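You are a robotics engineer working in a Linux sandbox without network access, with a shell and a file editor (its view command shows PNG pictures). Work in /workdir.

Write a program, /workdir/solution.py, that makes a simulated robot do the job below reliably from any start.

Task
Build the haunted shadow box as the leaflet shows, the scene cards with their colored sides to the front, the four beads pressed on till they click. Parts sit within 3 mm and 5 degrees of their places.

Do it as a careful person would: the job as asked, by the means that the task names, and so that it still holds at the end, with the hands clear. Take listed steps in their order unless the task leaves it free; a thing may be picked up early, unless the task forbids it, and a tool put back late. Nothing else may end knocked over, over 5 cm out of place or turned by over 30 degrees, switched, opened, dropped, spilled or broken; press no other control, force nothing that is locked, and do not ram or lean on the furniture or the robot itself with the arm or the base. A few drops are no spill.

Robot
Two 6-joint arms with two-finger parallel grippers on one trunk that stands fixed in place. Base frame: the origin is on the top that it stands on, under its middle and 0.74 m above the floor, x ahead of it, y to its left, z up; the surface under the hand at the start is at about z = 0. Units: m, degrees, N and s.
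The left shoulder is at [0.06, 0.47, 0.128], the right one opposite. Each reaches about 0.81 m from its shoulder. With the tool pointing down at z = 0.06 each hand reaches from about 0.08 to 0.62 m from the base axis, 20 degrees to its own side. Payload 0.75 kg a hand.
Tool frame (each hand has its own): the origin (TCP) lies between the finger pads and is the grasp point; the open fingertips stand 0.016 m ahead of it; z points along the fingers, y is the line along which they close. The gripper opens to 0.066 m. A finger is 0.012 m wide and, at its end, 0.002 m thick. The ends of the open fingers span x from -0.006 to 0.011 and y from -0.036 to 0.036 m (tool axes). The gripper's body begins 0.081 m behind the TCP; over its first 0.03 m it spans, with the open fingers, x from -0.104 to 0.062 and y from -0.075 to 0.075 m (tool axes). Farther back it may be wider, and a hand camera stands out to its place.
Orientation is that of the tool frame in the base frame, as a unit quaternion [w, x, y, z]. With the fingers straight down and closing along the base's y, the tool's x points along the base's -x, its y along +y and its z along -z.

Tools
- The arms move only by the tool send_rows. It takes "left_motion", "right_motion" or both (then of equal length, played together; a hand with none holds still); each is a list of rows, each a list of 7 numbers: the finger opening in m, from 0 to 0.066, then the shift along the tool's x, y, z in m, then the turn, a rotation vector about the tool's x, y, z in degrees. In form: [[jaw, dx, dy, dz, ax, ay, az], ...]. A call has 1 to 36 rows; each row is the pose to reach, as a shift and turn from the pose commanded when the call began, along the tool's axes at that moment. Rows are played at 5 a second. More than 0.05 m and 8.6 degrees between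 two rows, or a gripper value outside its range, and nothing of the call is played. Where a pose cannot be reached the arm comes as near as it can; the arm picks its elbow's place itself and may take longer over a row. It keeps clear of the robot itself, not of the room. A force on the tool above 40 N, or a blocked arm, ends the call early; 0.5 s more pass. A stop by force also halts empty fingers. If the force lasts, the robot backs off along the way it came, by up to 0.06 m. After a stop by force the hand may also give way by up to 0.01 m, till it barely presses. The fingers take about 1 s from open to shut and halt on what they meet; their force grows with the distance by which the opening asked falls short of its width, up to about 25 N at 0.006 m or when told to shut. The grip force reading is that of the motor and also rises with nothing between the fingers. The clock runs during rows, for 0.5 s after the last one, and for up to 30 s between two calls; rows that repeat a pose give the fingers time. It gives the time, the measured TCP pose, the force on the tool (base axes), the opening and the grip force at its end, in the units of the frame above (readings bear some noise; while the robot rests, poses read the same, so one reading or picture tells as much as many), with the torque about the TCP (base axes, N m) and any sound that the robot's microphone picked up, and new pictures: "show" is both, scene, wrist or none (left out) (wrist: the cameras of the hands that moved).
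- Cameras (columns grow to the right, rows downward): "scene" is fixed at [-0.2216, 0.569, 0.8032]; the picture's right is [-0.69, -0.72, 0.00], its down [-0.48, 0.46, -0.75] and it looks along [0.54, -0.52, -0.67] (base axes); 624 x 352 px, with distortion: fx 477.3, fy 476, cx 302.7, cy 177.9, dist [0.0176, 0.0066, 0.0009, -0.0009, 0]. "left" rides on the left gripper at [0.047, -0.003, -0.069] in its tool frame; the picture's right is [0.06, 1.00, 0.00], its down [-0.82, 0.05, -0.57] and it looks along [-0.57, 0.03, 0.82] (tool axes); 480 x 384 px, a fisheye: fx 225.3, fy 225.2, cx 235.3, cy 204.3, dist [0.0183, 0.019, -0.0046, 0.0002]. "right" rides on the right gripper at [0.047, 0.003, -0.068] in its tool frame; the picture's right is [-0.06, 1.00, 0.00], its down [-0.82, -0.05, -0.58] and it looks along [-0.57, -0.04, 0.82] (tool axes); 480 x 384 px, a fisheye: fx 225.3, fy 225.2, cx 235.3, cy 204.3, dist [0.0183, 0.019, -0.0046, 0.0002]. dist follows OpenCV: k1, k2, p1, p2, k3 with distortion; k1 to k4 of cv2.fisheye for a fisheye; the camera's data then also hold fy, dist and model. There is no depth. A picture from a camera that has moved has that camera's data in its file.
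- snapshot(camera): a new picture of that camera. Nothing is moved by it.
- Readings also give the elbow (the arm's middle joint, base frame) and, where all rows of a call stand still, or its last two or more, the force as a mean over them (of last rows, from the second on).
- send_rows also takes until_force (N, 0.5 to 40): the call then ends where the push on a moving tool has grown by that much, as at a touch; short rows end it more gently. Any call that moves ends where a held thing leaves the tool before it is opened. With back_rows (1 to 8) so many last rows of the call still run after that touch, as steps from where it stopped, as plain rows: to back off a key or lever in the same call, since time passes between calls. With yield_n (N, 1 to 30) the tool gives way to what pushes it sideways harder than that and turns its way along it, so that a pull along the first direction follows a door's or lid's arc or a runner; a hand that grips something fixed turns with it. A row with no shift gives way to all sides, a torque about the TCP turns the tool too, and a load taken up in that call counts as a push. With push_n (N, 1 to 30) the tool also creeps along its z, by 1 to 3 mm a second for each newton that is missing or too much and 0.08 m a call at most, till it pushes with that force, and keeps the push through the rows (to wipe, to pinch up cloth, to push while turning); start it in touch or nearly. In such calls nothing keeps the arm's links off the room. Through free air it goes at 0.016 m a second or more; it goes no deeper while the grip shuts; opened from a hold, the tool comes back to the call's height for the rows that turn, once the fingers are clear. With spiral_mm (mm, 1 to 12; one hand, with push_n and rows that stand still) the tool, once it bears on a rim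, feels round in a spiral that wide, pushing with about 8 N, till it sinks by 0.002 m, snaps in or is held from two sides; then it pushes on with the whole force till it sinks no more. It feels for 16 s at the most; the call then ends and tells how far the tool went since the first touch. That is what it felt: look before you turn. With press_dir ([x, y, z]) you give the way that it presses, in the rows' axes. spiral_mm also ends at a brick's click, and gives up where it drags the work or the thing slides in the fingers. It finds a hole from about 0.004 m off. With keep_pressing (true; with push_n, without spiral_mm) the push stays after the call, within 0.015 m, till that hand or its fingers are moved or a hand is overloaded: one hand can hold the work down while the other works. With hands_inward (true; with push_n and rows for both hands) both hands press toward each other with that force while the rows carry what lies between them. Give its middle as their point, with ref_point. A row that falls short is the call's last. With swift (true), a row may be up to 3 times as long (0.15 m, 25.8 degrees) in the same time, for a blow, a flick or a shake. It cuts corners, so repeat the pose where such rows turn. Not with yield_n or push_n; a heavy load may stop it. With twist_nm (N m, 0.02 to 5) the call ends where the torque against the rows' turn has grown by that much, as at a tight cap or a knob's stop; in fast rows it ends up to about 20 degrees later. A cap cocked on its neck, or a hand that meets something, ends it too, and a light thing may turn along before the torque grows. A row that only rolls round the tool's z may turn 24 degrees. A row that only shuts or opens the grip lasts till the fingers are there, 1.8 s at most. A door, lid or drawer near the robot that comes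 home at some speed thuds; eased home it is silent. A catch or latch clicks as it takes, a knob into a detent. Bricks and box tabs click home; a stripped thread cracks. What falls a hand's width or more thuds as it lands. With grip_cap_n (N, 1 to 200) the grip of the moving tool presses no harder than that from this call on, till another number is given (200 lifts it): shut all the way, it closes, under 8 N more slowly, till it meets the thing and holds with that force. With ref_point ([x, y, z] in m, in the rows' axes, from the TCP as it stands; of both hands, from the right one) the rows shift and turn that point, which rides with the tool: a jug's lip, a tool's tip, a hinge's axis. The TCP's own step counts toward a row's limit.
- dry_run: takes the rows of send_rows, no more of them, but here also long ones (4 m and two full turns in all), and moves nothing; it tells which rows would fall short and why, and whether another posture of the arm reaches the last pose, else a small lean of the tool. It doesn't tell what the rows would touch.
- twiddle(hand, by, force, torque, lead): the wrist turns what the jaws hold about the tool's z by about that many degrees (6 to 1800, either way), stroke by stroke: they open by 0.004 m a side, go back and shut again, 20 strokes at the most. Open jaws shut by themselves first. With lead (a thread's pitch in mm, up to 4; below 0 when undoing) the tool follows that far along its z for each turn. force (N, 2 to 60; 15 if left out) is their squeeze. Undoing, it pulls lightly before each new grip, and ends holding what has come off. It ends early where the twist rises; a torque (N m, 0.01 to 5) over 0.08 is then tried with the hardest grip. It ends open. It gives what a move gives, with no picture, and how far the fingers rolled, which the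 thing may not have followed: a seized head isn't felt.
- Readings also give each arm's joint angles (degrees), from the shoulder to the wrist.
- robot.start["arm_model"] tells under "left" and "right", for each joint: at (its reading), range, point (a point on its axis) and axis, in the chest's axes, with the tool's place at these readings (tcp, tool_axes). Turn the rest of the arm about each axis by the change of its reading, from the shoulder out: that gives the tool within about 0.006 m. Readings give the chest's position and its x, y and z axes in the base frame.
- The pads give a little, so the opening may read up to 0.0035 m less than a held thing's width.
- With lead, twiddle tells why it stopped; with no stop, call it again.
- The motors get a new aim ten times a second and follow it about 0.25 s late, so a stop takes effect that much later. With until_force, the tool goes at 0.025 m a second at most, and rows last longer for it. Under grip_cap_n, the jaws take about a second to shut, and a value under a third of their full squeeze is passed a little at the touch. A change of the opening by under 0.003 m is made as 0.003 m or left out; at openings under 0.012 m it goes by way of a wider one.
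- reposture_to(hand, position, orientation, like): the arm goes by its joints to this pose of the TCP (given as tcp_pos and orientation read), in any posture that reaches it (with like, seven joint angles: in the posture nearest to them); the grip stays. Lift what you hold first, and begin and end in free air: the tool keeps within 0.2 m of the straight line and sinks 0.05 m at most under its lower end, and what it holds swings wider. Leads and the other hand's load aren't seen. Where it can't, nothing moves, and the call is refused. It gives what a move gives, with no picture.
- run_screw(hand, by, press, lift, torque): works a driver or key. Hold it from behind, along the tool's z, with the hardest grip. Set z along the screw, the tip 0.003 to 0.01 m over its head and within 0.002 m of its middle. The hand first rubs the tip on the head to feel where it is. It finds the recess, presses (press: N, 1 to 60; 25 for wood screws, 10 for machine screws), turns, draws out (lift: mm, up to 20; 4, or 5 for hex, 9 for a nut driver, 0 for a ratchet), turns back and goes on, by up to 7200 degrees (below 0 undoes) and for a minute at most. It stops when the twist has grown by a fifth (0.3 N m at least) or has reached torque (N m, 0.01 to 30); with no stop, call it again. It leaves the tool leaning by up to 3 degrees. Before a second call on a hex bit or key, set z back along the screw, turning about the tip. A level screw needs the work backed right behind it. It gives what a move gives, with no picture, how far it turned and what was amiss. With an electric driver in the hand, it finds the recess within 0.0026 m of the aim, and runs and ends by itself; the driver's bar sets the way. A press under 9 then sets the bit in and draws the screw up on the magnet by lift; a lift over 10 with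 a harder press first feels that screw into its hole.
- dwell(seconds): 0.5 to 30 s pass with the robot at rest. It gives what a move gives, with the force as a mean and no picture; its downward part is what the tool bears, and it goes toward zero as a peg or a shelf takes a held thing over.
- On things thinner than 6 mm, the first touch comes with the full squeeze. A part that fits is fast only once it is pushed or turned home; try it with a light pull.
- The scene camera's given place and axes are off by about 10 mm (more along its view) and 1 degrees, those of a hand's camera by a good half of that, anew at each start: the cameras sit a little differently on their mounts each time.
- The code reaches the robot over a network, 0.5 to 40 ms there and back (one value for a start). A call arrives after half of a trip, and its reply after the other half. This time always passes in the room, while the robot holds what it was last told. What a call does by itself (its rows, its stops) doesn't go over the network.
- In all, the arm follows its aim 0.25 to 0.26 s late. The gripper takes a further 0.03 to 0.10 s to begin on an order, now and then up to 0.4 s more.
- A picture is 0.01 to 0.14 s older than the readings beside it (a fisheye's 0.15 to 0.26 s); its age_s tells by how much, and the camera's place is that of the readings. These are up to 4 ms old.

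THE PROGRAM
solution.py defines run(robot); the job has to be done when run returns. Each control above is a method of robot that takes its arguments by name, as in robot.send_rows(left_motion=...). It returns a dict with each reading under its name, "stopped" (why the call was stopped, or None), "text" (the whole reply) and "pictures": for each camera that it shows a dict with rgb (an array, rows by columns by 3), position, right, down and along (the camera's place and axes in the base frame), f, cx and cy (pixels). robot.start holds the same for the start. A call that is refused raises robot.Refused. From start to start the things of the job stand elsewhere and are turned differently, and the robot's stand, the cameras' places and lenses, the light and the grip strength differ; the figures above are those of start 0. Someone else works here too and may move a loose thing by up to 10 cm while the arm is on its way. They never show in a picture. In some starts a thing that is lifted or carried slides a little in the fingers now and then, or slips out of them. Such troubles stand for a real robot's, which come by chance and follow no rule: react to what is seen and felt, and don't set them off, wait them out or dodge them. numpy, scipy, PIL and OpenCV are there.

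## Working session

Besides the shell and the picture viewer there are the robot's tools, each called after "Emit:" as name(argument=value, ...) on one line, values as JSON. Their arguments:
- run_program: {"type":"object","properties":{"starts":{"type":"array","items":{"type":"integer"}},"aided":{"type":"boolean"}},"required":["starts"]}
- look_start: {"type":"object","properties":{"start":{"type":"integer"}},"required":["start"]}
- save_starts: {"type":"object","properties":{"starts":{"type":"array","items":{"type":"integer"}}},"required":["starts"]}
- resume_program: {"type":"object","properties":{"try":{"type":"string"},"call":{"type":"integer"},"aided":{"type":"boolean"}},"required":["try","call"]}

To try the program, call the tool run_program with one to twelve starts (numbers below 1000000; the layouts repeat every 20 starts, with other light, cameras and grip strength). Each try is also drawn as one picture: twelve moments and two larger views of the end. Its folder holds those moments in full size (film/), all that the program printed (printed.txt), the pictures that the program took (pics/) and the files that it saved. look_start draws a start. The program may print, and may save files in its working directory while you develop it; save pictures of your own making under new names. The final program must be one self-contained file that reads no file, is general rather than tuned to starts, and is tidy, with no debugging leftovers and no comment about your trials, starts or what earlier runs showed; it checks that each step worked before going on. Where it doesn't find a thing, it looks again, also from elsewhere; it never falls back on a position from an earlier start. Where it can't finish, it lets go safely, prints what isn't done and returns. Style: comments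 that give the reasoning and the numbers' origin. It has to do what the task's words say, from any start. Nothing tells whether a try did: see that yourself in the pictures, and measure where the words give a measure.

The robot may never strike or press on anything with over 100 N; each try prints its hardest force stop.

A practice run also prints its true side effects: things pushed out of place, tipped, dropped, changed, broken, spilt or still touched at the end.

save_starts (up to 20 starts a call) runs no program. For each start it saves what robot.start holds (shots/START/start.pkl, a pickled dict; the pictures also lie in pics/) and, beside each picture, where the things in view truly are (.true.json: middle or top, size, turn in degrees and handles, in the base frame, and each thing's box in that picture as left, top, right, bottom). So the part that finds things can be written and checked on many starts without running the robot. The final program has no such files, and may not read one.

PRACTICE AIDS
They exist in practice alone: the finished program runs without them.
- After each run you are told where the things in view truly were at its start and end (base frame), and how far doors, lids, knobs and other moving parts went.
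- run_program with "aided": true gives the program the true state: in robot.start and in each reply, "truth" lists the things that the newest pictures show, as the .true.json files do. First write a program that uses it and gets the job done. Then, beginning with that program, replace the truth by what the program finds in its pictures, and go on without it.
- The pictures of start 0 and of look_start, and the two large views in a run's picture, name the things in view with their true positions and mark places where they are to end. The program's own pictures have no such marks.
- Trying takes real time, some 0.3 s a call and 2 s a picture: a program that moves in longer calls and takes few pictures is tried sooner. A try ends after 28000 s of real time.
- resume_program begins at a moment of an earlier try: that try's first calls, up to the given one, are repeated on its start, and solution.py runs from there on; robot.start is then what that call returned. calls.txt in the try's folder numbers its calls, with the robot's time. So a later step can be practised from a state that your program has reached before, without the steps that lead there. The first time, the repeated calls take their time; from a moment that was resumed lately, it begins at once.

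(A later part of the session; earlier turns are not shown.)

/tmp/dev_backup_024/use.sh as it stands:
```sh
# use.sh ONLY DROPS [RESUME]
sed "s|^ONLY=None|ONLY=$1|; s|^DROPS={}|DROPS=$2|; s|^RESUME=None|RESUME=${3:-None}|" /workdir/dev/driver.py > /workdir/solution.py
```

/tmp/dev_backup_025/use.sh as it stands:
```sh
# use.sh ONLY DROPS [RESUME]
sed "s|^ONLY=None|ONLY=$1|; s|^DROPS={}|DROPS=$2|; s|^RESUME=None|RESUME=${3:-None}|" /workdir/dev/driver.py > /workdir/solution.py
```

```bash
cd /workdir; sh dev/use.sh "[2,3,4,5,6,7,8]" "{4:1,5:1,6:1,7:1,8:1}"; grep -n "^ONLY\|^DROPS\|^RESUME\|^LOST\|^MISS" solution.py; cat dev/c_parts.py
```

```text
6:RESUME=None
7:ONLY=[2,3,4,5,6,7,8]   # part indices
8:DROPS={4:1,5:1,6:1,7:1,8:1}    # part index: count
37:MISS=0
49:LOST=None
from b_shape import *

# The kit's dimensions, measured in pictures. In each frame x runs to the back, y to the left and z up;
# a part's origin lies in the middle of the face that it rests on.
BOARD, DECK = 19, 22  # heights of the rack and the tray, and of the base's top
POST_TOP, PIN_TOP = 133, 146
POSTS = [(x, y) for x in (60, -60) for y in (80, -80)]
TENON = 14  # the length of tenons and tabs, and the depth of slots and sockets
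CARD_HEIGHT, WALL_HEIGHT = 108, 110
LETTERING = box((-105, -30, 6), (-104, 30, 16))  # on the base's front; it would pass for a dark figure
CARD_COLOURS = ("blue", "purple", "black", "green", "white")  # the leaflet's order, back to front

# Each figure's colour, and the left half of its outline (y, z) from the foot to the crown.
FIGURES = {
    "bat": ("purple", [(14, 0), (15, 8), (22, 12), (27, 10), (28.8, 17.5), (25, 27), (14, 23), (6, 19), (4, 29), (2, 24)]),
    "ghost": ("white", [(16, 0), (13, 19), (17, 21), (19.7, 25), (17.5, 28.7), (12, 25), (10.5, 33.5), (7.5, 38), (3, 40.2)]),
    "pumpkin": ("orange", [(12.5, 0), (16.5, 4), (19, 9), (19.7, 14), (19, 19), (16.5, 24), (13, 27.5), (8, 29), (2.7, 28),
                           (2.7, 35)]),
    "cat": ("black", [(15, 0), (15, 5), (12, 5.5), (12.5, 10), (12, 16), (8.5, 24), (9.6, 30), (8.7, 43), (4, 36.7)]),
}


def base_shape():
    shape = Shape(box((-105, -100, 0), (105, 100, DECK)), *(box((x - 5, y - 5, 0), (x + 5, y + 5, POST_TOP)) for x, y in POSTS),
                  *(box((x - 3, y - 3, POST_TOP), (x + 3, y + 3, PIN_TOP)) for x, y in POSTS))
    shape.block((-105, -100, 0), (105, 100, DECK), "brown", 8, foot=False)
    for side in (-1, 1):
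        shape.slot((0, 80 * side, DECK), 30.35, 7.2, "brown")
        shape.ring(np.array((79, 32 * side, DECK)), 19, "brown", 24, other=(-1, 0), dark=1)
    for y in (-52, 0, 52):
        shape.slot((-85, y, DECK), 2.2, 12.35, "brown")
    for x, y in POSTS:
        shape.rod(np.array((x, y, DECK)), POST_TOP - DECK, 5, "wood", 14)
        shape.rod(np.array((x, y, POST_TOP + 1)), 8, 3, "wood", 3)
        shape.column((x, y, DECK), 5, POST_TOP - DECK)
        shape.solid((x - 2.3, y - 2.3, POST_TOP), (x + 2.3, y + 2.3, PIN_TOP - 1))
    shape.mark([-95, -60, -30, 0, 30, 55, 95], [-92, -60, -30, 0, 30, 60, 92], [DECK], Z, "brown")
    return shape.done()


def board_shape(half_x, half_y):
    shape = Shape(box((-half_x, -half_y, 0), (half_x, half_y, BOARD)))
    shape.block((-half_x, -half_y, 0), (half_x, half_y, BOARD), "wood", 10, foot=False)
    shape.mark(np.linspace(-1, 1, 5) * (half_x - 8), np.linspace(-1, 1, 5) * (half_y - 8), [BOARD], Z, "wood")
    return shape.done()


def candle_shape():
    shape = Shape(box((-17, -17, 0), (17, 17, 25)), box((-4, -4, 25), (4, 4, 44)))
    shape.rod(np.zeros(3), 25, 18, "white", 6)
    shape.ring(25 * Z, 18, "white", 20)
    shape.ring(np.zeros(3), 18, "white", 20, face=(0, -1))
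    shape.rod(30 * Z, 6, 4, "flame", 2)
    shape.column((0, 0, 0), 18, 25)
    shape.solid((-2.5, -2.5, 25), (2.5, 2.5, 43))
    shape.mark([-10, 10], [-10, 10], [25], Z, "white")
    shape.mark([0], [0], [43.5], Z, "flame")
    return shape.done()


def wall_shape():
    """The grooves face -y. They are 3.6 wide and 6 deep, and flare to 7.6 at the top. The tenon's end tapers."""
    top = WALL_HEIGHT
    shape = Shape(box((-50, -7, 0), (50, 7, top)), box((-30, -7, -TENON), (30, 7, 0)))
    shape.edge((-50, 7, top), (50, 7, top), Z, Y, "orange")
    for k in (-1, 1):
        shape.edge((50 * k, -7, top), (50 * k, 7, top), Z, k * X, "orange", 4)
        shape.edge((50 * k, -7, 0), (50 * k, 7, 0), -Z, k * X, "orange", 4)
        shape.edge((-29.4, 6.4 * k, -TENON), (29.4, 6.4 * k, -TENON), -Z, k * Y, "wood", 3)
        shape.edge((29.4 * k, -6.4, -TENON), (29.4 * k, 6.4, -TENON), -Z, k * X, "wood", 3)
        for j in (-1, 1):
            shape.edge((50 * k, 7 * j, 0), (50 * k, 7 * j, top), k * X, j * Y, "orange", 6, width=14)
            shape.edge((50 * k, 7 * j, 0), (0, 7 * j, 0), -Z, j * Y, "orange")
            shape.edge((30 * k, 7 * j, 0), (30 * k, 7 * j, 2 - TENON), k * X, j * Y, "wood", 3, width=14)
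    for x in range(-40, 41, 20):
        for k in (-1, 1):
            shape.edge((x + 1.8 * k, -7, 5), (x + 1.8 * k, -7, top - 12), -Y, -k * X, "orange", 14, dark=1)
            shape.edge((x + 3.8 * k, -7, top), (x + 3.8 * k, -1, top), Z, -k * X, "orange", 4, dark=1)
            shape.edge((x + 3.8 * k, -7, top), (x + 10 * k, -7, top), Z, -Y, "orange", 4)
        shape.edge((x - 3.8, -1, top), (x + 3.8, -1, top), Z, -Y, "orange", 4, dark=1)
    shape.solid((-50, -7, 0), (50, 7, top))
    shape.solid((-29.4, -6.4, -TENON), (29.4, 6.4, 0))
    for k in (-1, 1):
        shape.mark([-30, -10, 10, 30], [7 * k], [20, 55, 90], k * Y, "orange")
    shape.mark([-40, -20, 0, 20, 40], [3], [top], Z, "orange")
    return shape.done()


def card_shape(colour):
    """The coloured side faces -x. The blue card has a moon cut out; the others are frames round their scenery,
    12 wide at the sides and 16 at the top."""
    top = CARD_HEIGHT
    shape = Shape(box((-1.5, -78, 0), (1.5, 78, top)), rear="grey")
    shape.block((-1.5, -78, 0), (1.5, 78, top), colour, 6, solid=colour == "blue")
    if colour == "blue":
        moon = [(-44 + 14.7 * np.cos(a), 70.4 + 14.7 * np.sin(a)) for a in np.radians(range(0, 360, 15))]
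        shape.plate(moon, 1.5, colour, 7, hole=True)
    else:
        shape.plate([(66, 50), (66, 92), (-66, 92), (-66, 50)], 1.5, colour, 7, hole=True, closed=False)
        for low, high in (((-78, 0), (-66, top)), ((66, 0), (78, top)), ((-78, 92), (78, top)), ((-78, 0), (78, 20))):
            shape.solid((-1.5, *low), (1.5, *high))
    for side, paint in ((-1, colour), (1, "grey")):
        shape.mark([1.5 * side], np.arange(-70, 71, 14), [top - 8], side * X, paint)
        shape.mark([1.5 * side], [-72, 72], [30, 50, 70], side * X, paint)
    shape.mark([0], np.arange(-70, 71, 14), [top], Z, colour)
    return shape.done()


def roof_shape():
    shape = Shape(box((-70, -92, 0), (70, 92, 4)), box((-10, -30, 4), (10, 30, 26)))
    shape.block((-70, -92, 0), (70, 92, 4), "slate", 8, foot=False)
    shape.block((-10, -30, 4), (10, 30, 26), "brown", 4)
    shape.slot((0, 0, 26), 2.2, 12.35, "brown")
    for x, y in POSTS:
        shape.ring(np.array([x, y, 4]), 3.9, "slate", 8, other=(-1, 0))
    shape.mark([-55, -30, 30, 55], [-70, -45, 0, 45, 70], [4], Z, "slate")
    shape.mark([-6, 6], [-22, 0, 22], [26], Z, "brown")
    return shape.done()


def bead_shape():
    """A cap with a rounded shoulder, which shows only as an outline, and a flat dome."""
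    shape = Shape(box((-7.5, -7.5, 0), (7.5, 7.5, 18)))
    shape.rod(np.zeros(3), 14, 7.9, "orange", 5)
    shape.ring(np.zeros(3), 7.9, "orange", 16, face=(0, -1))
    shape.ring(14.5 * Z, 7.8, "orange", 16, face=(1, 0.5), width=0)
    shape.ring(17.2 * Z, 6.4, "orange", 16, face=(0.15, 1), other=(1, 0.5))
    shape.column((0, 0, 0), 7.6, 15)
    shape.mark([-3, 3], [-3, 3], [17.5], Z, "orange")
    for way in (X, Y, -X, -Y):
        shape.mark([7.9 * way[0]], [7.9 * way[1]], [4, 11], way, "orange")
    return shape.done()


def figure_shape(name):
    paint, half = FIGURES[name]
    half = [(12, -TENON), (12, 0)] + half
    (wide, waist), high = max(half), max(z for _, z in half)
    crown = max(y for y, z in half if z > high - 9)
    shape = Shape(box((-2, -12, -TENON), (2, 12, 0)), box((-2, -wide, 0), (2, wide, waist + 4)),
                  box((-2, -wide, waist + 4), (2, wide, high), (-2, -crown), (2, crown)))
    shape.plate(half + [(-y, z) for y, z in half[::-1]], 2, paint)
    # The ghost's eyes and mouth are all that stands out when it lies on the white table.
    for y, z in ((-4.5, 30), (4.5, 30), (0, 21)) if name == "ghost" else ():
        oval = [(y + 2.3 * np.cos(a), z + 3.2 * np.sin(a)) for a in np.radians(range(0, 360, 45))]
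        shape.plate(oval, 2, paint, hole=True, dark=1)
    shape.solid((-2, -11.5, -TENON), (2, 11.5, 19))
    shape.solid((-2, -7, 19), (2, 7, half[-1][1] - 2))
    for k in (-1, 1):
        shape.mark([2 * k], [-8, 0, 8], [3, 13], k * X, paint)
    return shape.done()


# The corners of a finger's hull, from its stated size and its outline in its own camera's picture. y is measured
# outward from where its tip touches.
FINGER = np.array([(8.3, 0, 16.7), (-1.6, 0, 16.7), (8.3, 2, 16.7), (-1.6, 2, 16.7), (-27.7, 7.2, -55), (21.5, 31.1, -50),
                   (-27.7, 33, -55), (28, 9, -55), (28, 34, -57), (19, 4.5, -35)])


def finger_shape(side):
    """The edges of a finger that its hand's camera sees against the background."""
    mirror = np.array([1, side, 1])
    shape = Shape(mirror * box((-31, 1.5, -55), (26, 33, 16.7), (-2, 0), (8.5, 2)), mirror * box((-33, 1.5, -82), (28, 33, -55)))
    shape.edge((8.25, 0, 16.69), (-1.55, 0, 16.69), -side * Y, Z, "black", 2.2)
    shape.edge((-1.55, 0, 16.69), mirror * (-23.73, 6.13, -44.25), -side * Y, 0.3 * Z - X, "black", 4.2)
    shape.edge(mirror * (8.25, 1.94, 16.69), mirror * (17.53, 22.38, -30), X + 0.3 * Z, side * Y - 0.3 * X, "black", 3.3)
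    shape.mark([3], [2 * side], [10, 0, -10], X - side * Y, "black")
    for z in range(16, -55, -12):
        depth = 22 - z
        corners = mirror * np.array([(-1.6 - 0.36 * depth, 0.08 * depth, z - 12), (8.3 + 0.2 * depth, 2 + 0.44 * depth, z)])
        shape.solid(corners.min(0), corners.max(0))
    return shape.done()


def palm_shape():
    """The rail of the fingers, the camera on +x, the bracket on -x and the wrist."""
    shape = Shape(box((-24, -76, -110), (22, 76, -80)), box((22, -10, -98), (62, 10, -74)), box((-70, -28, -120), (-22, 28, -81)),
                  box((-112, -24, -146), (-55, 24, -95)), box((-55, -22, -140), (22, 22, -110)),
                  box((-36, -36, -232), (36, 36, -140)))
    for corners in shape.hulls.corners:
        shape.solid(corners.min(0), corners.max(0))
    return shape.done()


def room_hulls():
    """The table, the robot's shoulders, its mast, which leans back from its foot, and the wall 650 to the right."""
    return Hulls([box((-500, -1000, -500), (1500, 1000, 0)), box((-15, 395, 0), (135, 545, 300)),
                  box((-15, -545, 0), (135, -395, 300)), box((-52, -52, 0), (52, 52, 100)),
                  box((-35, -32, 100), (32, 32, 560), (-180, -32), (-105, 32)), box((-500, -1000, 0), (1500, -644, 1500))])


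def leaflet_hulls(foot):
    """The leaflet leans back by 25 degrees and is 400 wide and 270 high; this allows for its turn and shift."""
    return Hulls(box((foot, -290, 0), (foot + 300, 270, 285), (foot + 115, -290), (foot + 300, 270)))
```

Emit:
run_program(starts=[41,42,43,44])

```text
start 41: the program ran to its end; ended at 5652 s after 1290 calls; force stops 0; side effects: none; picture: runs/030_start41/film.png
truly, at the start (base frame, m): shadow box base middle [0.34, -0.027, 0.073], turned -97.0 degrees; grooved wall middle [0.24, 0.332, 0.067], turned -82.0 degrees; grooved wall middle [0.363, 0.349, 0.067], turned -82.0 degrees; white scene card middle [0.368, 0.214, 0.059], turned -82.0 degrees; green scene card middle [0.229, 0.194, 0.059], turned -82.0 degrees; black scene card middle [0.412, 0.22, 0.059], turned -82.0 degrees; purple scene card middle [0.321, 0.207, 0.059], turned -82.0 degrees; blue scene card middle [0.275, 0.2, 0.059], turned -82.0 degrees; battery candle middle [0.364, -0.426, 0.041], turned -82.0 degrees; battery candle middle [0.431, -0.416, 0.041], turned -82.0 degrees; shadow box roof middle [0.37, -0.287, 0.032], turned -82.0 degrees; ghost figure middle [0.282, -0.362, 0.032], turned -82.0 degrees; pumpkin figure middle [0.264, -0.237, 0.03], turned -82.0 degrees; cat figure middle [0.273, -0.299, 0.034], turned -82.0 degrees; bat figure middle [0.291, -0.429, 0.027], turned -82.0 degrees; cap bead middle [0.215, -0.253, 0.028], turned 98.0 degrees
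truly, at the end (base frame, m): shadow box base middle [0.34, -0.027, 0.073], turned -97.0 degrees; grooved wall middle [0.331, -0.107, 0.07], turned 83.0 degrees; grooved wall middle [0.35, 0.052, 0.07], turned -97.0 degrees; white scene card middle [0.312, -0.023, 0.134], turned -128.0 degrees; green scene card middle [0.321, -0.025, 0.076], turned -97.0 degrees; black scene card middle [0.414, 0.22, 0.059], turned -82.0 degrees; purple scene card middle [0.323, 0.207, 0.059], turned -82.0 degrees; blue scene card middle [0.27, 0.16, 0.022], turned -83.0 degrees; battery candle middle [0.364, -0.426, 0.041], turned -82.0 degrees; battery candle middle [0.431, -0.416, 0.041], turned -82.0 degrees; shadow box roof middle [0.37, -0.287, 0.032], turned -82.0 degrees; ghost figure middle [0.282, -0.362, 0.032], turned -82.0 degrees; pumpkin figure middle [0.264, -0.237, 0.03], turned -82.0 degrees; cat figure middle [0.273, -0.299, 0.034], turned -82.0 degrees; bat figure middle [0.291, -0.429, 0.027], turned -82.0 degrees; cap bead middle [0.215, -0.253, 0.028], turned 98.0 degrees

start 42: the program ran to its end; ended at 1175 s after 450 calls; force stops 0; side effects: none; picture: runs/030_start42/film.png
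truly, at the start (base frame, m): shadow box base middle [0.289, -0.036, 0.073], turned -91.0 degrees; grooved wall middle [0.261, 0.345, 0.067], turned -90.0 degrees; grooved wall middle [0.385, 0.345, 0.067], turned -90.0 degrees; white scene card middle [0.371, 0.21, 0.059], turned -90.0 degrees; green scene card middle [0.231, 0.21, 0.059], turned -90.0 degrees; black scene card middle [0.415, 0.21, 0.059], turned -90.0 degrees; purple scene card middle [0.323, 0.21, 0.059], turned -90.0 degrees; blue scene card middle [0.277, 0.21, 0.059], turned -90.0 degrees; battery candle middle [0.335, -0.422, 0.041], turned -91.0 degrees; battery candle middle [0.403, -0.424, 0.041], turned -91.0 degrees; shadow box roof middle [0.364, -0.287, 0.032], turned -91.0 degrees; ghost figure middle [0.265, -0.346, 0.032], turned -91.0 degrees; pumpkin figure middle [0.268, -0.22, 0.03], turned -91.0 degrees; cat figure middle [0.266, -0.283, 0.034], turned -91.0 degrees; bat figure middle [0.263, -0.413, 0.027], turned -91.0 degrees; cap bead middle [0.217, -0.227, 0.028], turned 89.0 degrees
truly, at the end (base frame, m): shadow box base middle [0.289, -0.036, 0.073], turned -91.0 degrees; grooved wall middle [0.288, -0.116, 0.07], turned 89.0 degrees; grooved wall middle [0.29, 0.044, 0.07], turned -91.0 degrees; white scene card middle [0.249, -0.035, 0.076], turned -91.0 degrees; green scene card middle [0.269, -0.036, 0.076], turned -91.0 degrees; black scene card middle [0.118, -0.233, 0.012], turned 32.0 degrees; purple scene card middle [0.308, -0.037, 0.076], turned -91.0 degrees; blue scene card middle [0.329, -0.037, 0.076], turned -91.0 degrees; battery candle middle [0.335, -0.422, 0.041], turned -91.0 degrees; battery candle middle [0.403, -0.424, 0.041], turned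 -91.0 degrees; shadow box roof middle [0.364, -0.287, 0.032], turned -91.0 degrees; ghost figure middle [0.265, -0.346, 0.032], turned -91.0 degrees; pumpkin figure middle [0.268, -0.22, 0.03], turned -91.0 degrees; cat figure middle [0.266, -0.283, 0.034], turned -91.0 degrees; bat figure middle [0.263, -0.413, 0.027], turned -91.0 degrees; cap bead middle [0.217, -0.227, 0.028], turned 89.0 degrees

start 43: the program ran to its end; ended at 2791 s after 788 calls; force stops 0; side effects: none; picture: runs/030_start43/film.png
truly, at the start (base frame, m): shadow box base middle [0.292, -0.031, 0.073], turned -82.0 degrees; grooved wall middle [0.261, 0.33, 0.067], turned -90.0 degrees; grooved wall middle [0.385, 0.33, 0.067], turned -90.0 degrees; white scene card middle [0.371, 0.195, 0.059], turned -90.0 degrees; green scene card middle [0.231, 0.195, 0.059], turned -90.0 degrees; black scene card middle [0.415, 0.195, 0.059], turned -90.0 degrees; purple scene card middle [0.323, 0.195, 0.059], turned -90.0 degrees; blue scene card middle [0.277, 0.195, 0.059], turned -90.0 degrees; battery candle middle [0.337, -0.4, 0.041], turned -93.0 degrees; battery candle middle [0.404, -0.403, 0.041], turned -93.0 degrees; shadow box roof middle [0.369, -0.265, 0.032], turned -93.0 degrees; ghost figure middle [0.268, -0.322, 0.032], turned -93.0 degrees; pumpkin figure middle [0.274, -0.195, 0.03], turned -93.0 degrees; cat figure middle [0.271, -0.258, 0.034], turned -93.0 degrees; bat figure middle [0.265, -0.389, 0.027], turned -93.0 degrees; cap bead middle [0.223, -0.202, 0.028], turned 87.0 degrees
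truly, at the end (base frame, m): shadow box base middle [0.285, -0.039, 0.073], turned -87.0 degrees; grooved wall middle [0.289, -0.119, 0.07], turned 93.0 degrees; grooved wall middle [0.28, 0.041, 0.07], turned -87.0 degrees; white scene card middle [0.245, -0.04, 0.076], turned -87.0 degrees; green scene card middle [0.265, -0.04, 0.076], turned -87.0 degrees; black scene card middle [0.285, -0.039, 0.076], turned 93.0 degrees; purple scene card middle [0.305, -0.038, 0.076], turned -87.0 degrees; blue scene card middle [0.325, -0.037, 0.076], turned -87.0 degrees; battery candle middle [0.337, -0.4, 0.041], turned -93.0 degrees; battery candle middle [0.404, -0.403, 0.041], turned -93.0 degrees; shadow box roof middle [0.369, -0.265, 0.032], turned -93.0 degrees; ghost figure middle [0.268, -0.322, 0.032], turned -93.0 degrees; pumpkin figure middle [0.274, -0.195, 0.03], turned -93.0 degrees; cat figure middle [0.271, -0.258, 0.034], turned -93.0 degrees; bat figure middle [0.265, -0.389, 0.027], turned -93.0 degrees; cap bead middle [0.223, -0.202, 0.028], turned 87.0 degrees

start 44: the program ran to its end; ended at 6328 s after 1524 calls; force stops 0; side effects: none; picture: runs/030_start44/film.png
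truly, at the start (base frame, m): shadow box base middle [0.382, -0.024, 0.073], turned -79.0 degrees; grooved wall middle [0.312, 0.343, 0.067], turned -91.0 degrees; grooved wall middle [0.436, 0.341, 0.067], turned -91.0 degrees; white scene card middle [0.42, 0.206, 0.059], turned -91.0 degrees; green scene card middle [0.28, 0.209, 0.059], turned -91.0 degrees; black scene card middle [0.464, 0.205, 0.059], turned -91.0 degrees; purple scene card middle [0.372, 0.207, 0.059], turned -91.0 degrees; blue scene card middle [0.326, 0.208, 0.059], turned -91.0 degrees; battery candle middle [0.409, -0.398, 0.041], turned -86.0 degrees; battery candle middle [0.477, -0.393, 0.041], turned -86.0 degrees; shadow box roof middle [0.426, -0.26, 0.032], turned -86.0 degrees; ghost figure middle [0.332, -0.328, 0.032], turned -86.0 degrees; pumpkin figure middle [0.324, -0.202, 0.03], turned -86.0 degrees; cat figure middle [0.328, -0.265, 0.034], turned -86.0 degrees; bat figure middle [0.337, -0.396, 0.027], turned -86.0 degrees; cap bead middle [0.274, -0.214, 0.028], turned 94.0 degrees
truly, at the end (base frame, m): shadow box base middle [0.382, -0.024, 0.073], turned -79.0 degrees; grooved wall middle [0.398, -0.102, 0.07], turned 101.0 degrees; grooved wall middle [0.367, 0.055, 0.07], turned -79.0 degrees; white scene card middle [0.42, 0.206, 0.059], turned -91.0 degrees; green scene card middle [0.28, 0.209, 0.059], turned -91.0 degrees; black scene card middle [0.405, 0.459, 0.011], turned -135.0 degrees; purple scene card middle [0.164, -0.076, 0.002], turned -45.0 degrees; blue scene card middle [0.395, -0.033, 0.134], turned -38.0 degrees; battery candle middle [0.409, -0.398, 0.041], turned -86.0 degrees; battery candle middle [0.477, -0.393, 0.041], turned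 -86.0 degrees; shadow box roof middle [0.426, -0.26, 0.032], turned -86.0 degrees; ghost figure middle [0.332, -0.328, 0.032], turned -86.0 degrees; pumpkin figure middle [0.324, -0.202, 0.03], turned -86.0 degrees; cat figure middle [0.328, -0.265, 0.034], turned -86.0 degrees; bat figure middle [0.337, -0.396, 0.027], turned -86.0 degrees; cap bead middle [0.274, -0.214, 0.028], turned 94.0 degrees
```

```bash
cd /workdir; for d in runs/030_start*; do echo "== $d"; grep -v "^  \[\|^      \|^grip\|^hover\|^probe\|^seen\|^end\|^press\|^checkpoint\|^rocked\|^slid\|^STEP pick [a-z ]*\[[0-9]*\] pic [0-9]*  $" $d/dbg.txt | cut -c1-170 | grep -v -i "heard.*snap" | grep -v "send_rows:" | head -70; done
```

```text
== runs/030_start41
===== wall
STEP hand_over left [32] pic 13  
===== wall
===== blue card
DROP blue card row 6 of 27
blue card: the left arm dropped it (practice)
STEP find blue card [115] pic 38  
dbg [458.  56.  30.] 0.25 [61 45 36 50] [490.   6.  76.] [ 0.01 -0.33 -0.95]
dbg [290. 240.  27.] 0.5 [19 18 26 54] [279. 176.  49.] [ 0.84 -0.01  0.54]
dbg twins [(np.float64(0.5), np.float64(2.2), array([ 0.84, -0.01,  0.54])), (np.float64(0.34), np.float64(-0.9), array([-0.84,  0.01,  0.54]))]
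STEP pick blue card [136] pic 47 [] [279. 176.  49.]
STEP drag blue card [136] pic 47  
dbg drag [ 7.07 -7.07  0.  ] left [279.87 172.47  67.88] [ 0.  0. -1.]
STEP find blue card [141] pic 47  
dbg [274. 112.  27.] 0.23 [ 67 121  19   7] [270. 172.  63.] [ 0.83 -0.03  0.56]
dbg [370. 136.  27.] 0.24 [119 111   4  36] [372. 199.  68.] [ 0.74 -0.21  0.63]
dbg [474.  80.   8.] 0.42 [10 53  2 95] [514.  19.  56.] [ 0.26  0.06 -0.96]
dbg [306. 248.  27.] 0.47 [21 63 85 37] [279. 176.  50.] [ 0.85 -0.01  0.53]
dbg [426. 192.  27.] 0.16 [102   4   1  72] [395. 209.  81.] [ 0.42  0.15 -0.89]
dbg [474.   0.   8.] 0.29 [63 21 42  2] [552. -22.  67.] [ 0.65 -0.73 -0.2 ]
dbg [106. 368.   8.] 0.29 [ 70 109   3  27] [ 83. 442.  30.] [ 0.94 -0.35  0.01]
dbg [194.  72.   8.] 0.26 [104  80  36  83] [270. 154.  60.] [ 0.86 -0.13  0.48]
dbg [170. 464.   8.] 0.24 [104  29  76  51] [ 97. 461.  32.] [ 0.92 -0.4  -0.  ]
dbg [234. 184.  27.] 0.27 [54 27 49  3] [280. 175.  56.] [0.82 0.07 0.57]
dbg [394. 296.  27.] 0.23 [ 74 115  35   7] [395. 229. 107.] [ 0.24  0.96 -0.16]
dbg [ 474. -120.    8.] 0.15 [92 31 60 59] [ 549. -193.   70.] [ 0.59  0.78 -0.21]
dbg [ 282. -144.    8.] 0.13 [ 61 105  30  63] [ 326. -184.   50.] [ 0.8  -0.06 -0.6 ]
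dbg [138. 552.   8.] 0.16 [45 84 13 46] [113. 496.  62.] [ 0.66 -0.74  0.08]
dbg [194. 416.   8.] 0.19 [67 15 39 47] [115. 443.  61.] [ 0.17 -0.06 -0.98]
dbg [ 90. 576.   8.] 0.15 [114  60  79  80] [  6. 539.  58.] [ 0.19 -0.08 -0.98]
dbg [210. 280.  27.] 0.15 [  3  66 103  67] [269. 193.  62.] [ 0.78 -0.06 -0.63]
dbg [ 386. -168.    8.] 0.15 [ 11 106  74  13] [ 444. -215.   47.] [0.89 0.36 0.28]
dbg [282. 344.  27.] 0.13 [ 9 29 50 30] [301. 262.  92.] [-0.01 -0.43 -0.9 ]
dbg [ 474. -248.    8.] 0.21 [39 66 80 83] [ 552. -252.   52.] [ 0.69 -0.07  0.72]
blue card: the blue card cannot be found
STEP find blue card [313] pic 128  
dbg [282. 104.   8.] 0.47 [80 24 13 49] [278. 175.  50.] [0.85 0.   0.53]
dbg [450. 152.  27.] 0.19 [31 80 35 24] [528.  74.  59.] [ 0.27 -0.08 -0.96]
dbg [474.  64.   8.] 0.31 [62 66  2  3] [545.  17.  77.] [ 0.56 -0.62 -0.55]
dbg [378. 120.   8.] 0.29 [121  82  23  90] [301. 177.  86.] [ 0.47 -0.11 -0.88]
dbg [298. 264.  27.] 0.17 [68 93 57 16] [267. 175.  71.] [ 0.81  0.13 -0.57]
dbg [474. -32.   8.] 0.17 [ 72  83 112   2] [521.   3.  86.] [ 0.13  0.98 -0.17]
dbg [234. 192.  27.] 0.49 [16 94 46 66] [278. 176.  50.] [ 0.85 -0.    0.53]
dbg twins [(np.float64(0.49), np.float64(3.0), array([ 0.85, -0.  ,  0.53])), (np.float64(0.53), np.float64(-1.0), array([-0.85,  0.  ,  0.53]))]
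STEP pick blue card [376] pic 158 [] [278. 176.  50.]
STEP drag blue card [376] pic 158  
dbg drag [ 7.07 -7.07  0.  ] left [281.68 176.59  68.03] [ 0.  0. -1.]
STEP find blue card [381] pic 158  
dbg [282. 104.   8.] 0.57 [25 66 64 27] [279. 175.  50.] [0.85 0.   0.53]
dbg twins [(np.float64(0.57), np.float64(3.0), array([0.85, 0.  , 0.53])), (np.float64(0.56), np.float64(-1.0), array([-0.85, -0.  ,  0.53]))]
STEP pick blue card [393] pic 164 [] [279. 175.  50.]
STEP drag blue card [393] pic 164  
dbg drag [ 7.07 -7.07  0.  ] left [282.05 176.29  67.98] [ 0.  0. -1.]
STEP find blue card [398] pic 164  
dbg [282. 104.   8.] 0.51 [26 62 19 22] [279. 175.  50.] [0.85 0.   0.53]
dbg twins [(np.float64(0.51), np.float64(3.0), array([0.85, 0.  , 0.53])), (np.float64(0.56), np.float64(-1.0), array([-0.85, -0.  ,  0.53]))]
STEP pick blue card [410] pic 170 [] [279. 175.  50.]
STEP drag blue card [410] pic 170  
dbg drag [ 7.07 -7.07  0.  ] left [282.07 176.03  68.05] [ 0.  0. -1.]
STEP find blue card [415] pic 170  
dbg [282. 104.   8.] 0.45 [26 65 15 21] [279. 175.  50.] [0.85 0.   0.53]
dbg [290. 240.  27.] 0.29 [82  5 20 33] [279. 175.  51.] [0.85 0.01 0.53]
dbg [458.  56.  30.] 0.29 [15 16  3 59] [517.  19.  58.] [ 0.33 -0.06 -0.94]
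dbg [378. 120.   8.] 0.24 [41 50  5 27] [341. 150.  89.] [ 0.46  0.87 -0.2 ]
dbg [ 90. 360.   8.] 0.21 [100   7 115  22] [ 68. 438.  31.] [ 0.93  0.38 -0.04]
dbg [474. -48.   8.] 0.25 [ 2 16 22  5] [ 540. -100.   50.] [ 0.72 -0.13  0.69]
dbg [458. 144.  27.] 0.24 [111  82  18  77] [542.  72.  63.] [ 0.4   0.11 -0.91]
dbg [226. 184.  27.] 0.35 [57 51 97 27] [280. 175.  49.] [-0.85 -0.    0.53]
dbg [386. 216.  27.] 0.17 [19 13 42 32] [375. 193.  36.] [ 0.99  0.01 -0.13]
dbg [162. 424.   8.] 0.22 [111  67  52  79] [ 94. 458.  25.] [ 0.99  0.17 -0.01]
== runs/030_start42
===== wall
STEP hand_over left [32] pic 13  
===== wall
===== blue card
DROP blue card row 18 of 21
blue card: the left arm dropped it (practice)
STEP find blue card [106] pic 37  
dbg [466. 104.   8.] 0.24 [74 16 14 19] [499.  47.  65.] [ 0.41  0.16 -0.9 ]
dbg [466.   8.   8.] 0.22 [ 5 26 51 89] [502. -52.  61.] [ 0.34  0.18 -0.92]
dbg [ 466. -136.    8.] 0.23 [ 41  28  23 115] [ 552. -125.   64.] [ 0.5   0.04 -0.86]
dbg [ 354. -144.    8.] 0.09 [ 97 118  55 101] [ 299. -173.   77.] [ 0.63  0.51 -0.59]
dbg [306.  16.  30.] 0.96 [ 3 11  7 16] [358. -12.  24.] [-1. -0.  0.]
dbg twins [(np.float64(0.96), np.float64(0.5), array([-1., -0.,  0.])), (np.float64(0.02), np.float64(-0.5), array([ 1.  , -0.  ,  0.01]))]
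STEP pick blue card [153] pic 58 [] [358. -12.  24.]
STEP hand_over right [162] pic 59  
===== purple card
===== black card
DROP black card row 16 of 27
black card: the left arm dropped it (practice)
STEP find black card [243] pic 82  
dbg [250. 112.   8.] 0.22 [51 14 17 24] [233. 182.  82.] [-0.5  -0.87  0.06]
dbg [250. 208.  27.] 0.18 [105  30 108   7] [211. 164.  37.] [ 0.99 -0.11 -0.13]
dbg [442. 128.  27.] 0.29 [15  6  7 12] [477.  51.  53.] [ 0.06  0.   -1.  ]
dbg [338. 128.  27.] 0.54 [  3 106  34  85] [262. 181.  74.] [ 0.72 -0.7  -0.01]
dbg twins [(np.float64(0.54), np.float64(0.8), array([ 0.72, -0.7 , -0.01])), (np.float64(0.71), np.float64(-0.3), array([-0.72,  0.7 , -0.01]))]
STEP pick black card [278] pic 99 [] [262. 181.  74.]
STEP hand_over right [289] pic 100  
black card: the black card is not seen in the fingers
STEP hand_over right [294] pic 102  
black card: the black card is not seen in the fingers
STEP examine right [299] pic 104  
STEP hand_over right [303] pic 106  
black card: the black card is not seen in the fingers
STEP hand_over right [309] pic 108  
black card: the black card is not seen in the fingers
STEP examine right [314] pic 110  
STEP hand_over right [319] pic 112  
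black card: the black card is not seen in the fingers
STEP hand_over right [326] pic 114  
black card: the black card is not seen in the fingers
STEP examine right [331] pic 116  
STEP hand_over right [335] pic 118  
black card: the black card is not seen in the fingers
STEP hand_over right [342] pic 120  
black card: the black card is not seen in the fingers
STEP examine right [347] pic 122  
STEP hand_over right [351] pic 124  
black card: the black card is not seen in the fingers
STEP hand_over right [357] pic 126  
black card: the black card is not seen in the fingers
STEP examine right [362] pic 128  
STEP hand_over right [366] pic 130  
black card: the black card is not seen in the fingers
STEP hand_over right [372] pic 132  
black card: the black card is not seen in the fingers
STEP examine right [378] pic 134  
STEP hand_over right [382] pic 136  
black card: the black card is not seen in the fingers
STEP hand_over right [388] pic 138  
black card: the black card is not seen in the fingers
FAILED black card: given up
STEP set_down right [394] pic 140  
===== green card
===== white card
Not done: black card
calls 450 pics 158 time 1175.3 cpu 383.066447433
== runs/030_start43
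===== wall
STEP hand_over left [35] pic 13  
===== wall
===== blue card
DROP blue card row 15 of 17
blue card: the left arm dropped it (practice)
STEP find blue card [108] pic 38  
dbg [458. 144.   8.] 0.29 [ 2 15  5 48] [539.  83.  60.] [ 0.3  -0.08 -0.95]
dbg [362. 256.  27.] 0.17 [  7 101  27 109] [395. 185.  80.] [ 0.36  0.04 -0.93]
dbg [474.  40.   8.] 0.18 [68 62 72 57] [515.  -2.  77.] [-0.01 -0.39  0.92]
dbg [ 354. -160.    8.] 0.13 [99 93 46 83] [ 359. -154.   64.] [ 0.39 -0.35 -0.85]
dbg [370.  96.   8.] 0.2 [ 4  2  5 20] [410. 170.  32.] [ 0.89 -0.27 -0.37]
dbg [410. 208.  27.] 0.25 [18 29 15 96] [364. 188.  32.] [ 0.98  0.04 -0.22]
dbg [474. -72.   8.] 0.22 [11 35 29 97] [540. -96.  59.] [ 0.41  0.14 -0.9 ]
dbg [ 242. -152.    8.] 0.14 [  1 112  23  74] [288. 199.  57.] [-0.24 -0.09  0.97]
dbg [ 474. -168.    8.] 0.31 [29 88 17 13] [ 558. -155.   83.] [ 0.33  0.92 -0.21]
dbg [370. -48.  30.] 0.16 [ 3  2 16 30] [363. -15.  34.] [-0.96  0.29  0.03]
dbg [ 370. -304.   31.] 0.11 [83 21 88 98] [ 381. -229.   70.] [ 0.88  0.41 -0.22]
dbg [ 90. -32.   8.] 0.15 [18 16 43 19] [ 11. -51.  88.] [ 0.16 -0.98 -0.09]
dbg [ 90. 360.   8.] 0.21 [  7 105  96  14] [ 81. 413.  53.] [ 0.79  0.22 -0.57]
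dbg [314. 232.  27.] 0.23 [ 58   7 104  29] [399. 164. 101.] [ 0.12  0.38 -0.92]
dbg [ 170. -456.    8.] 0.18 [99 63 81 85] [ 105. -491.   74.] [ 0.64 -0.72  0.27]
dbg [274.  80.   8.] 0.39 [92 57 30  3] [360.  -6.  34.] [-1.    0.06 -0.06]
dbg [ 410. -440.    8.] 0.21 [53 18  3  5] [ 360. -392.   10.] [ 0.98  0.01 -0.21]
dbg [178.  56.   8.] 0.18 [ 8 75 23 63] [272.  92.  71.] [ 0.14 -0.12 -0.98]
blue card: the blue card cannot be found
STEP find blue card [268] pic 110  
dbg [386.  32.  30.] 0.88 [24  5  7  2] [365. -14.  24.] [-1.   -0.   -0.01]
dbg twins [(np.float64(0.88), np.float64(0.1), array([-1.  , -0.  , -0.01])), (np.float64(0.02), np.float64(-0.2), array([ 1.,  0., -0.]))]
STEP pick blue card [279] pic 115 [] [365. -14.  24.]
STEP hand_over left [286] pic 116  
blue card: the left arm stopped in row 2 (left hand): the held thing left the tool; the commanded pose is now the measured one
STEP find blue card [289] pic 116  
dbg [330. -24.  30.] 0.96 [ 20   8   4 107] [363.   0.  24.] [-1. -0.  0.]
dbg twins [(np.float64(0.96), np.float64(3.0), array([-1., -0.,  0.])), (np.float64(0.29), np.float64(-1.0), array([1., 0., 0.]))]
STEP pick blue card [304] pic 122 [] [363.   0.  24.]
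STEP hand_over right [316] pic 123  
===== purple card
DROP purple card row 12 of 18
purple card: the left arm dropped it (practice)
STEP find purple card [359] pic 137  
dbg [394. 152.  27.] 0.19 [17 43 32  4] [373. 181.  25.] [0.99 0.01 0.12]
dbg [474.  80.   8.] 0.24 [84 15 32 44] [528.   0.  91.] [ 0.06 -1.   -0.07]
dbg [298. -24.  30.] 0.47 [50 20  2 42] [314. -48.  95.] [-0.39 -0.92 -0.  ]
dbg [ 370. -144.    8.] 0.15 [106 101  38  23] [ 337. -210.  102.] [ 0.62  0.77 -0.13]
dbg [394. 232.  27.] 0.22 [48 14 64  4] [409. 195.  73.] [ 0.09  0.04 -1.  ]
dbg [474. -64.   8.] 0.25 [44  6  5 28] [545. -44.  60.] [0.49 0.1  0.87]
dbg [ 266. -136.   30.] 0.24 [  0  26 110  14] [318. -31.  75.] [-0.13  0.03  0.99]
dbg [ 474. -128.    8.] 0.23 [ 6 51 35 41] [ 547. -165.   61.] [ 0.49 -0.17  0.86]
dbg [378.  40.  30.] 0.18 [ 45 116  29  53] [305. 110.  56.] [ 0.28 -0.11 -0.95]
dbg [410. -56.   8.] 0.21 [ 9 17  1 14] [328. -12.  93.] [-0.21 -0.98  0.06]
dbg [90. -8.  8.] 0.11 [25 53 83 90] [ 7. 12. 46.] [ 0.71 -0.12 -0.69]
dbg [298.  88.   8.] 0.18 [ 5 12 31 34] [294. 145.  24.] [ 0.93  0.02 -0.36]
dbg [ 474. -224.    8.] 0.18 [45 56  6 42] [ 559. -188.   56.] [ 0.5  -0.13  0.86]
purple card: the purple card cannot be found
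STEP find purple card [486] pic 194  
dbg [290.  -8.  30.] 0.77 [71  8 78 14] [314. -47.  95.] [-0.4   0.92  0.  ]
dbg twins [(np.float64(0.77), np.float64(0.9), array([-0.4 ,  0.92,  0.  ])), (np.float64(0.02), np.float64(-0.9), array([ 0.4 , -0.92,  0.  ]))]
STEP pick purple card [498] pic 199 [] [314. -47.  95.]
STEP hand_over left [505] pic 200  
===== black card
DROP black card row 16 of 26
black card: the left arm dropped it (practice)
STEP find black card [551] pic 214  
dbg [202. 112.  27.] 0.64 [ 5  7 17  6] [184. 121.  69.] [-0.5   0.87 -0.  ]
dbg twins [(np.float64(0.64), np.float64(0.8), array([-0.5 ,  0.87, -0.  ])), (np.float64(0.65), np.float64(-1.0), array([ 0.5 , -0.87,  0.  ]))]
STEP pick black card [564] pic 220 [] [184. 121.  69.]
STEP hand_over left [570] pic 221  
===== green card
DROP green card row 6 of 18
== runs/030_start44
===== wall
STEP hand_over left [32] pic 13  
===== wall
===== blue card
DROP blue card row 16 of 18
blue card: the left arm dropped it (practice)
STEP find blue card [118] pic 37  
dbg [498. -64.  30.] 0.21 [105  99  23  30] [555. -54.  86.] [0.2  0.95 0.23]
dbg [506. 152.   8.] 0.32 [  9   2 106   5] [558.  59.  58.] [ 0.2   0.03 -0.98]
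dbg [ 522. -152.    8.] 0.32 [110   8 117  21] [ 613. -190.   84.] [ 0.19 -0.96 -0.19]
dbg [418. 112.   8.] 0.18 [  1   8  48 106] [311. 207.  58.] [ 0.23 -0.08  0.97]
dbg [522.  40.   8.] 0.28 [ 4 43 28 21] [568.  -1.  57.] [ 0.35 -0.11 -0.93]
dbg [450. 232.  27.] 0.18 [42 38  4 12] [413. 185.  47.] [ 0.89 -0.37 -0.26]
dbg [ 346. -160.    8.] 0.16 [112  72   6  89] [ 430. -221.   63.] [ 0.93 -0.28  0.24]
dbg [330. 112.   8.] 0.22 [23 91 37 55] [398. 190.  63.] [0.8  0.2  0.57]
dbg [ 434. -184.   31.] 0.15 [ 0  5 78 80] [426.  -4.  74.] [-0.05 -0.13  0.99]
dbg [434. -32.  30.] 0.14 [48 24 56 71] [ 490. -106.   85.] [ 0.42 -0.12 -0.9 ]
dbg [ 450. -120.    8.] 0.14 [ 55 115 105 106] [ 407. -128.   57.] [-0.06 -0.01 -1.  ]
dbg [90. 48.  8.] 0.18 [121  37  76  39] [25.  5. 85.] [ 0.31  0.93 -0.2 ]
dbg [ 434. -312.   31.] 0.19 [84 37 11  7] [ 350. -378.  104.] [ 0.24  0.95 -0.2 ]
dbg [154. 528.   8.] 0.19 [ 57  80  19 108] [ 72. 474.  72.] [ 0.6  -0.77  0.22]
dbg [522. 288.   8.] 0.12 [99 18 65 85] [457. 246.  94.] [0.07 0.57 0.82]
dbg [ 122. -376.    8.] 0.13 [  4  43  93 109] [ 116. -452.    8.] [0.99 0.03 0.12]
dbg [ 498. -240.   31.] 0.19 [107  61   3  13] [ 578. -196.   86.] [ 0.12  0.97 -0.21]
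dbg [ 90. 360.   8.] 0.23 [116  14  29  15] [ 29. 393.  60.] [ 0.41  0.12 -0.9 ]
blue card: the blue card cannot be found
STEP find blue card [283] pic 109  
dbg [522.  -8.   8.] 0.25 [73 68  9  4] [603. -32.  91.] [ 0.14  0.98 -0.13]
dbg [442. 128.  27.] 0.28 [26 91  8 57] [541.  43.  60.] [ 0.    0.11 -0.99]
dbg [522.  88.   8.] 0.32 [ 2 22 44 29] [599.  54.   3.] [ 1.   -0.    0.08]
dbg [498. -96.  30.] 0.18 [ 1 94 74 41] [330. 216.  58.] [-0.11 -0.07  0.99]
dbg [434. 184.  27.] 0.2 [69 80  3  5] [424. 190.  31.] [0.97 0.08 0.23]
dbg [ 490. -160.   31.] 0.18 [103  97  72  13] [ 558. -163.   92.] [-0.23 -0.97 -0.05]
dbg [ 330. -160.    8.] 0.16 [38  2 57 96] [ 403. -198.   41.] [ 0.99 -0.06 -0.14]
dbg [426.  -8.  30.] 0.12 [ 59  89 107 108] [498. -96.  76.] [ 0.5   0.11 -0.86]
dbg [418.  80.  30.] 0.19 [ 1 77 26 79] [318. 215.  62.] [ 0.12 -0.01  0.99]
dbg [466. 256.  27.] 0.25 [115 118  54  79] [399. 190.  12.] [ 0.96 -0.2  -0.18]
dbg [ 442. -104.   30.] 0.14 [ 51  63  15 120] [ 433. -162.  101.] [ 0.55 -0.61 -0.57]
dbg [378. 168.  27.] 0.19 [ 2 27 21 88] [416. 190.  19.] [ 0.99 -0.15  0.04]
dbg [330. 112.   8.] 0.2 [ 47 107  86  61] [375. 175.  60.] [ 0.83 -0.52  0.18]
dbg [ 522. -248.    8.] 0.2 [54 92 36 17] [ 475. -173.   75.] [ 0.59 -0.8  -0.1 ]
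dbg [ 426. -304.   31.] 0.12 [60 33 38 23] [ 444. -219.   56.] [ 0.94 -0.33  0.12]
dbg [ 90. 360.   8.] 0.24 [56  7 99 17] [ 45. 440.   2.] [ 1.   -0.    0.04]
dbg [ 410. -208.   31.] 0.22 [ 90 111  26  16] [ 424. -175.    1.] [ 1.    0.01 -0.09]
dbg [354.  32.  30.] 0.31 [118  80  74  12] [354. 103.  55.] [-0.16  0.01 -0.99]
blue card: the blue card cannot be found
STEP find blue card [442] pic 181  
dbg [522.  64.   8.] 0.34 [ 14 102  96  31] [563. -19.  58.] [ 0.24  0.01 -0.97]
dbg [522. -56.   8.] 0.55 [  1  56  31 111] [328. 217.  59.] [-0.06 -0.11  0.99]
dbg twins [(np.float64(0.55), np.float64(2.9), array([-0.06, -0.11,  0.99])), (np.float64(0.57), np.float64(-0.9), array([0.06, 0.11, 0.99]))]
STEP pick blue card [460] pic 189 [] [328. 217.  59.]
blue card: the blue card is not where it was
STEP find blue card [462] pic 190  
dbg [466. 208.  27.] 0.27 [ 61  78  54 115] [408. 220.  87.] [ 0.64  0.73 -0.22]
dbg [410. 128.  27.] 0.19 [ 7 33 57 31] [440. 178.  79.] [ 0.41  0.15 -0.9 ]
dbg [506. 120.   8.] 0.4 [ 4 27 85 38] [569.  46.  59.] [ 0.41 -0.08 -0.91]
dbg [402. 280.  27.] 0.26 [14  9 25 68] [412. 194.  13.] [ 0.98  0.1  -0.17]
dbg [522.  16.   8.] 0.22 [22  2 70 16] [588. -17.  48.] [ 0.73 -0.05 -0.68]
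dbg [466. 264.  27.] 0.16 [ 41 105  62 113] [492. 180. 101.] [ 0.47 -0.71 -0.52]
dbg [ 90. 360.   8.] 0.2 [15 36 64 62] [ 54. 441.  16.] [ 0.99  0.08 -0.13]
dbg [322. 104.   8.] 0.21 [ 24  58 119  89] [316. 162.  19.] [ 0.93 -0.03 -0.37]
dbg [362. 216.  27.] 0.27 [ 2 69 46 51] [423. 202.  21.] [ 0.91 -0.01 -0.41]
dbg [162. 424.   8.] 0.22 [17 43 62 27] [ 92. 437.  58.] [ 0.67  0.74 -0.01]
dbg [506. -96.  30.] 0.18 [58 93 99 28] [ 560. -106.   77.] [ 0.16 -0.34 -0.93]
dbg [ 90. -16.   8.] 0.18 [38 88 15 60] [ 20. -33. 100.] [0.02 0.66 0.75]
dbg [258. 376.   8.] 0.14 [68 80 65 90] [176. 440.  90.] [-0.14  0.8  -0.59]
dbg [ 330. -144.    8.] 0.16 [66 80 92 89] [ 413. -173.   76.] [-0.07 -0.08 -0.99]
dbg [130. 560.   8.] 0.18 [108  36 117 119] [ 78. 492.  32.] [0.92 0.39 0.  ]
dbg [458. -56.  30.] 0.11 [93 40 27 79] [389. -22. 100.] [ 0.53  0.5  -0.68]
dbg [226. 104.   8.] 0.16 [23 31 11 79] [309.  68.  70.] [ 0.53  0.83 -0.16]
```

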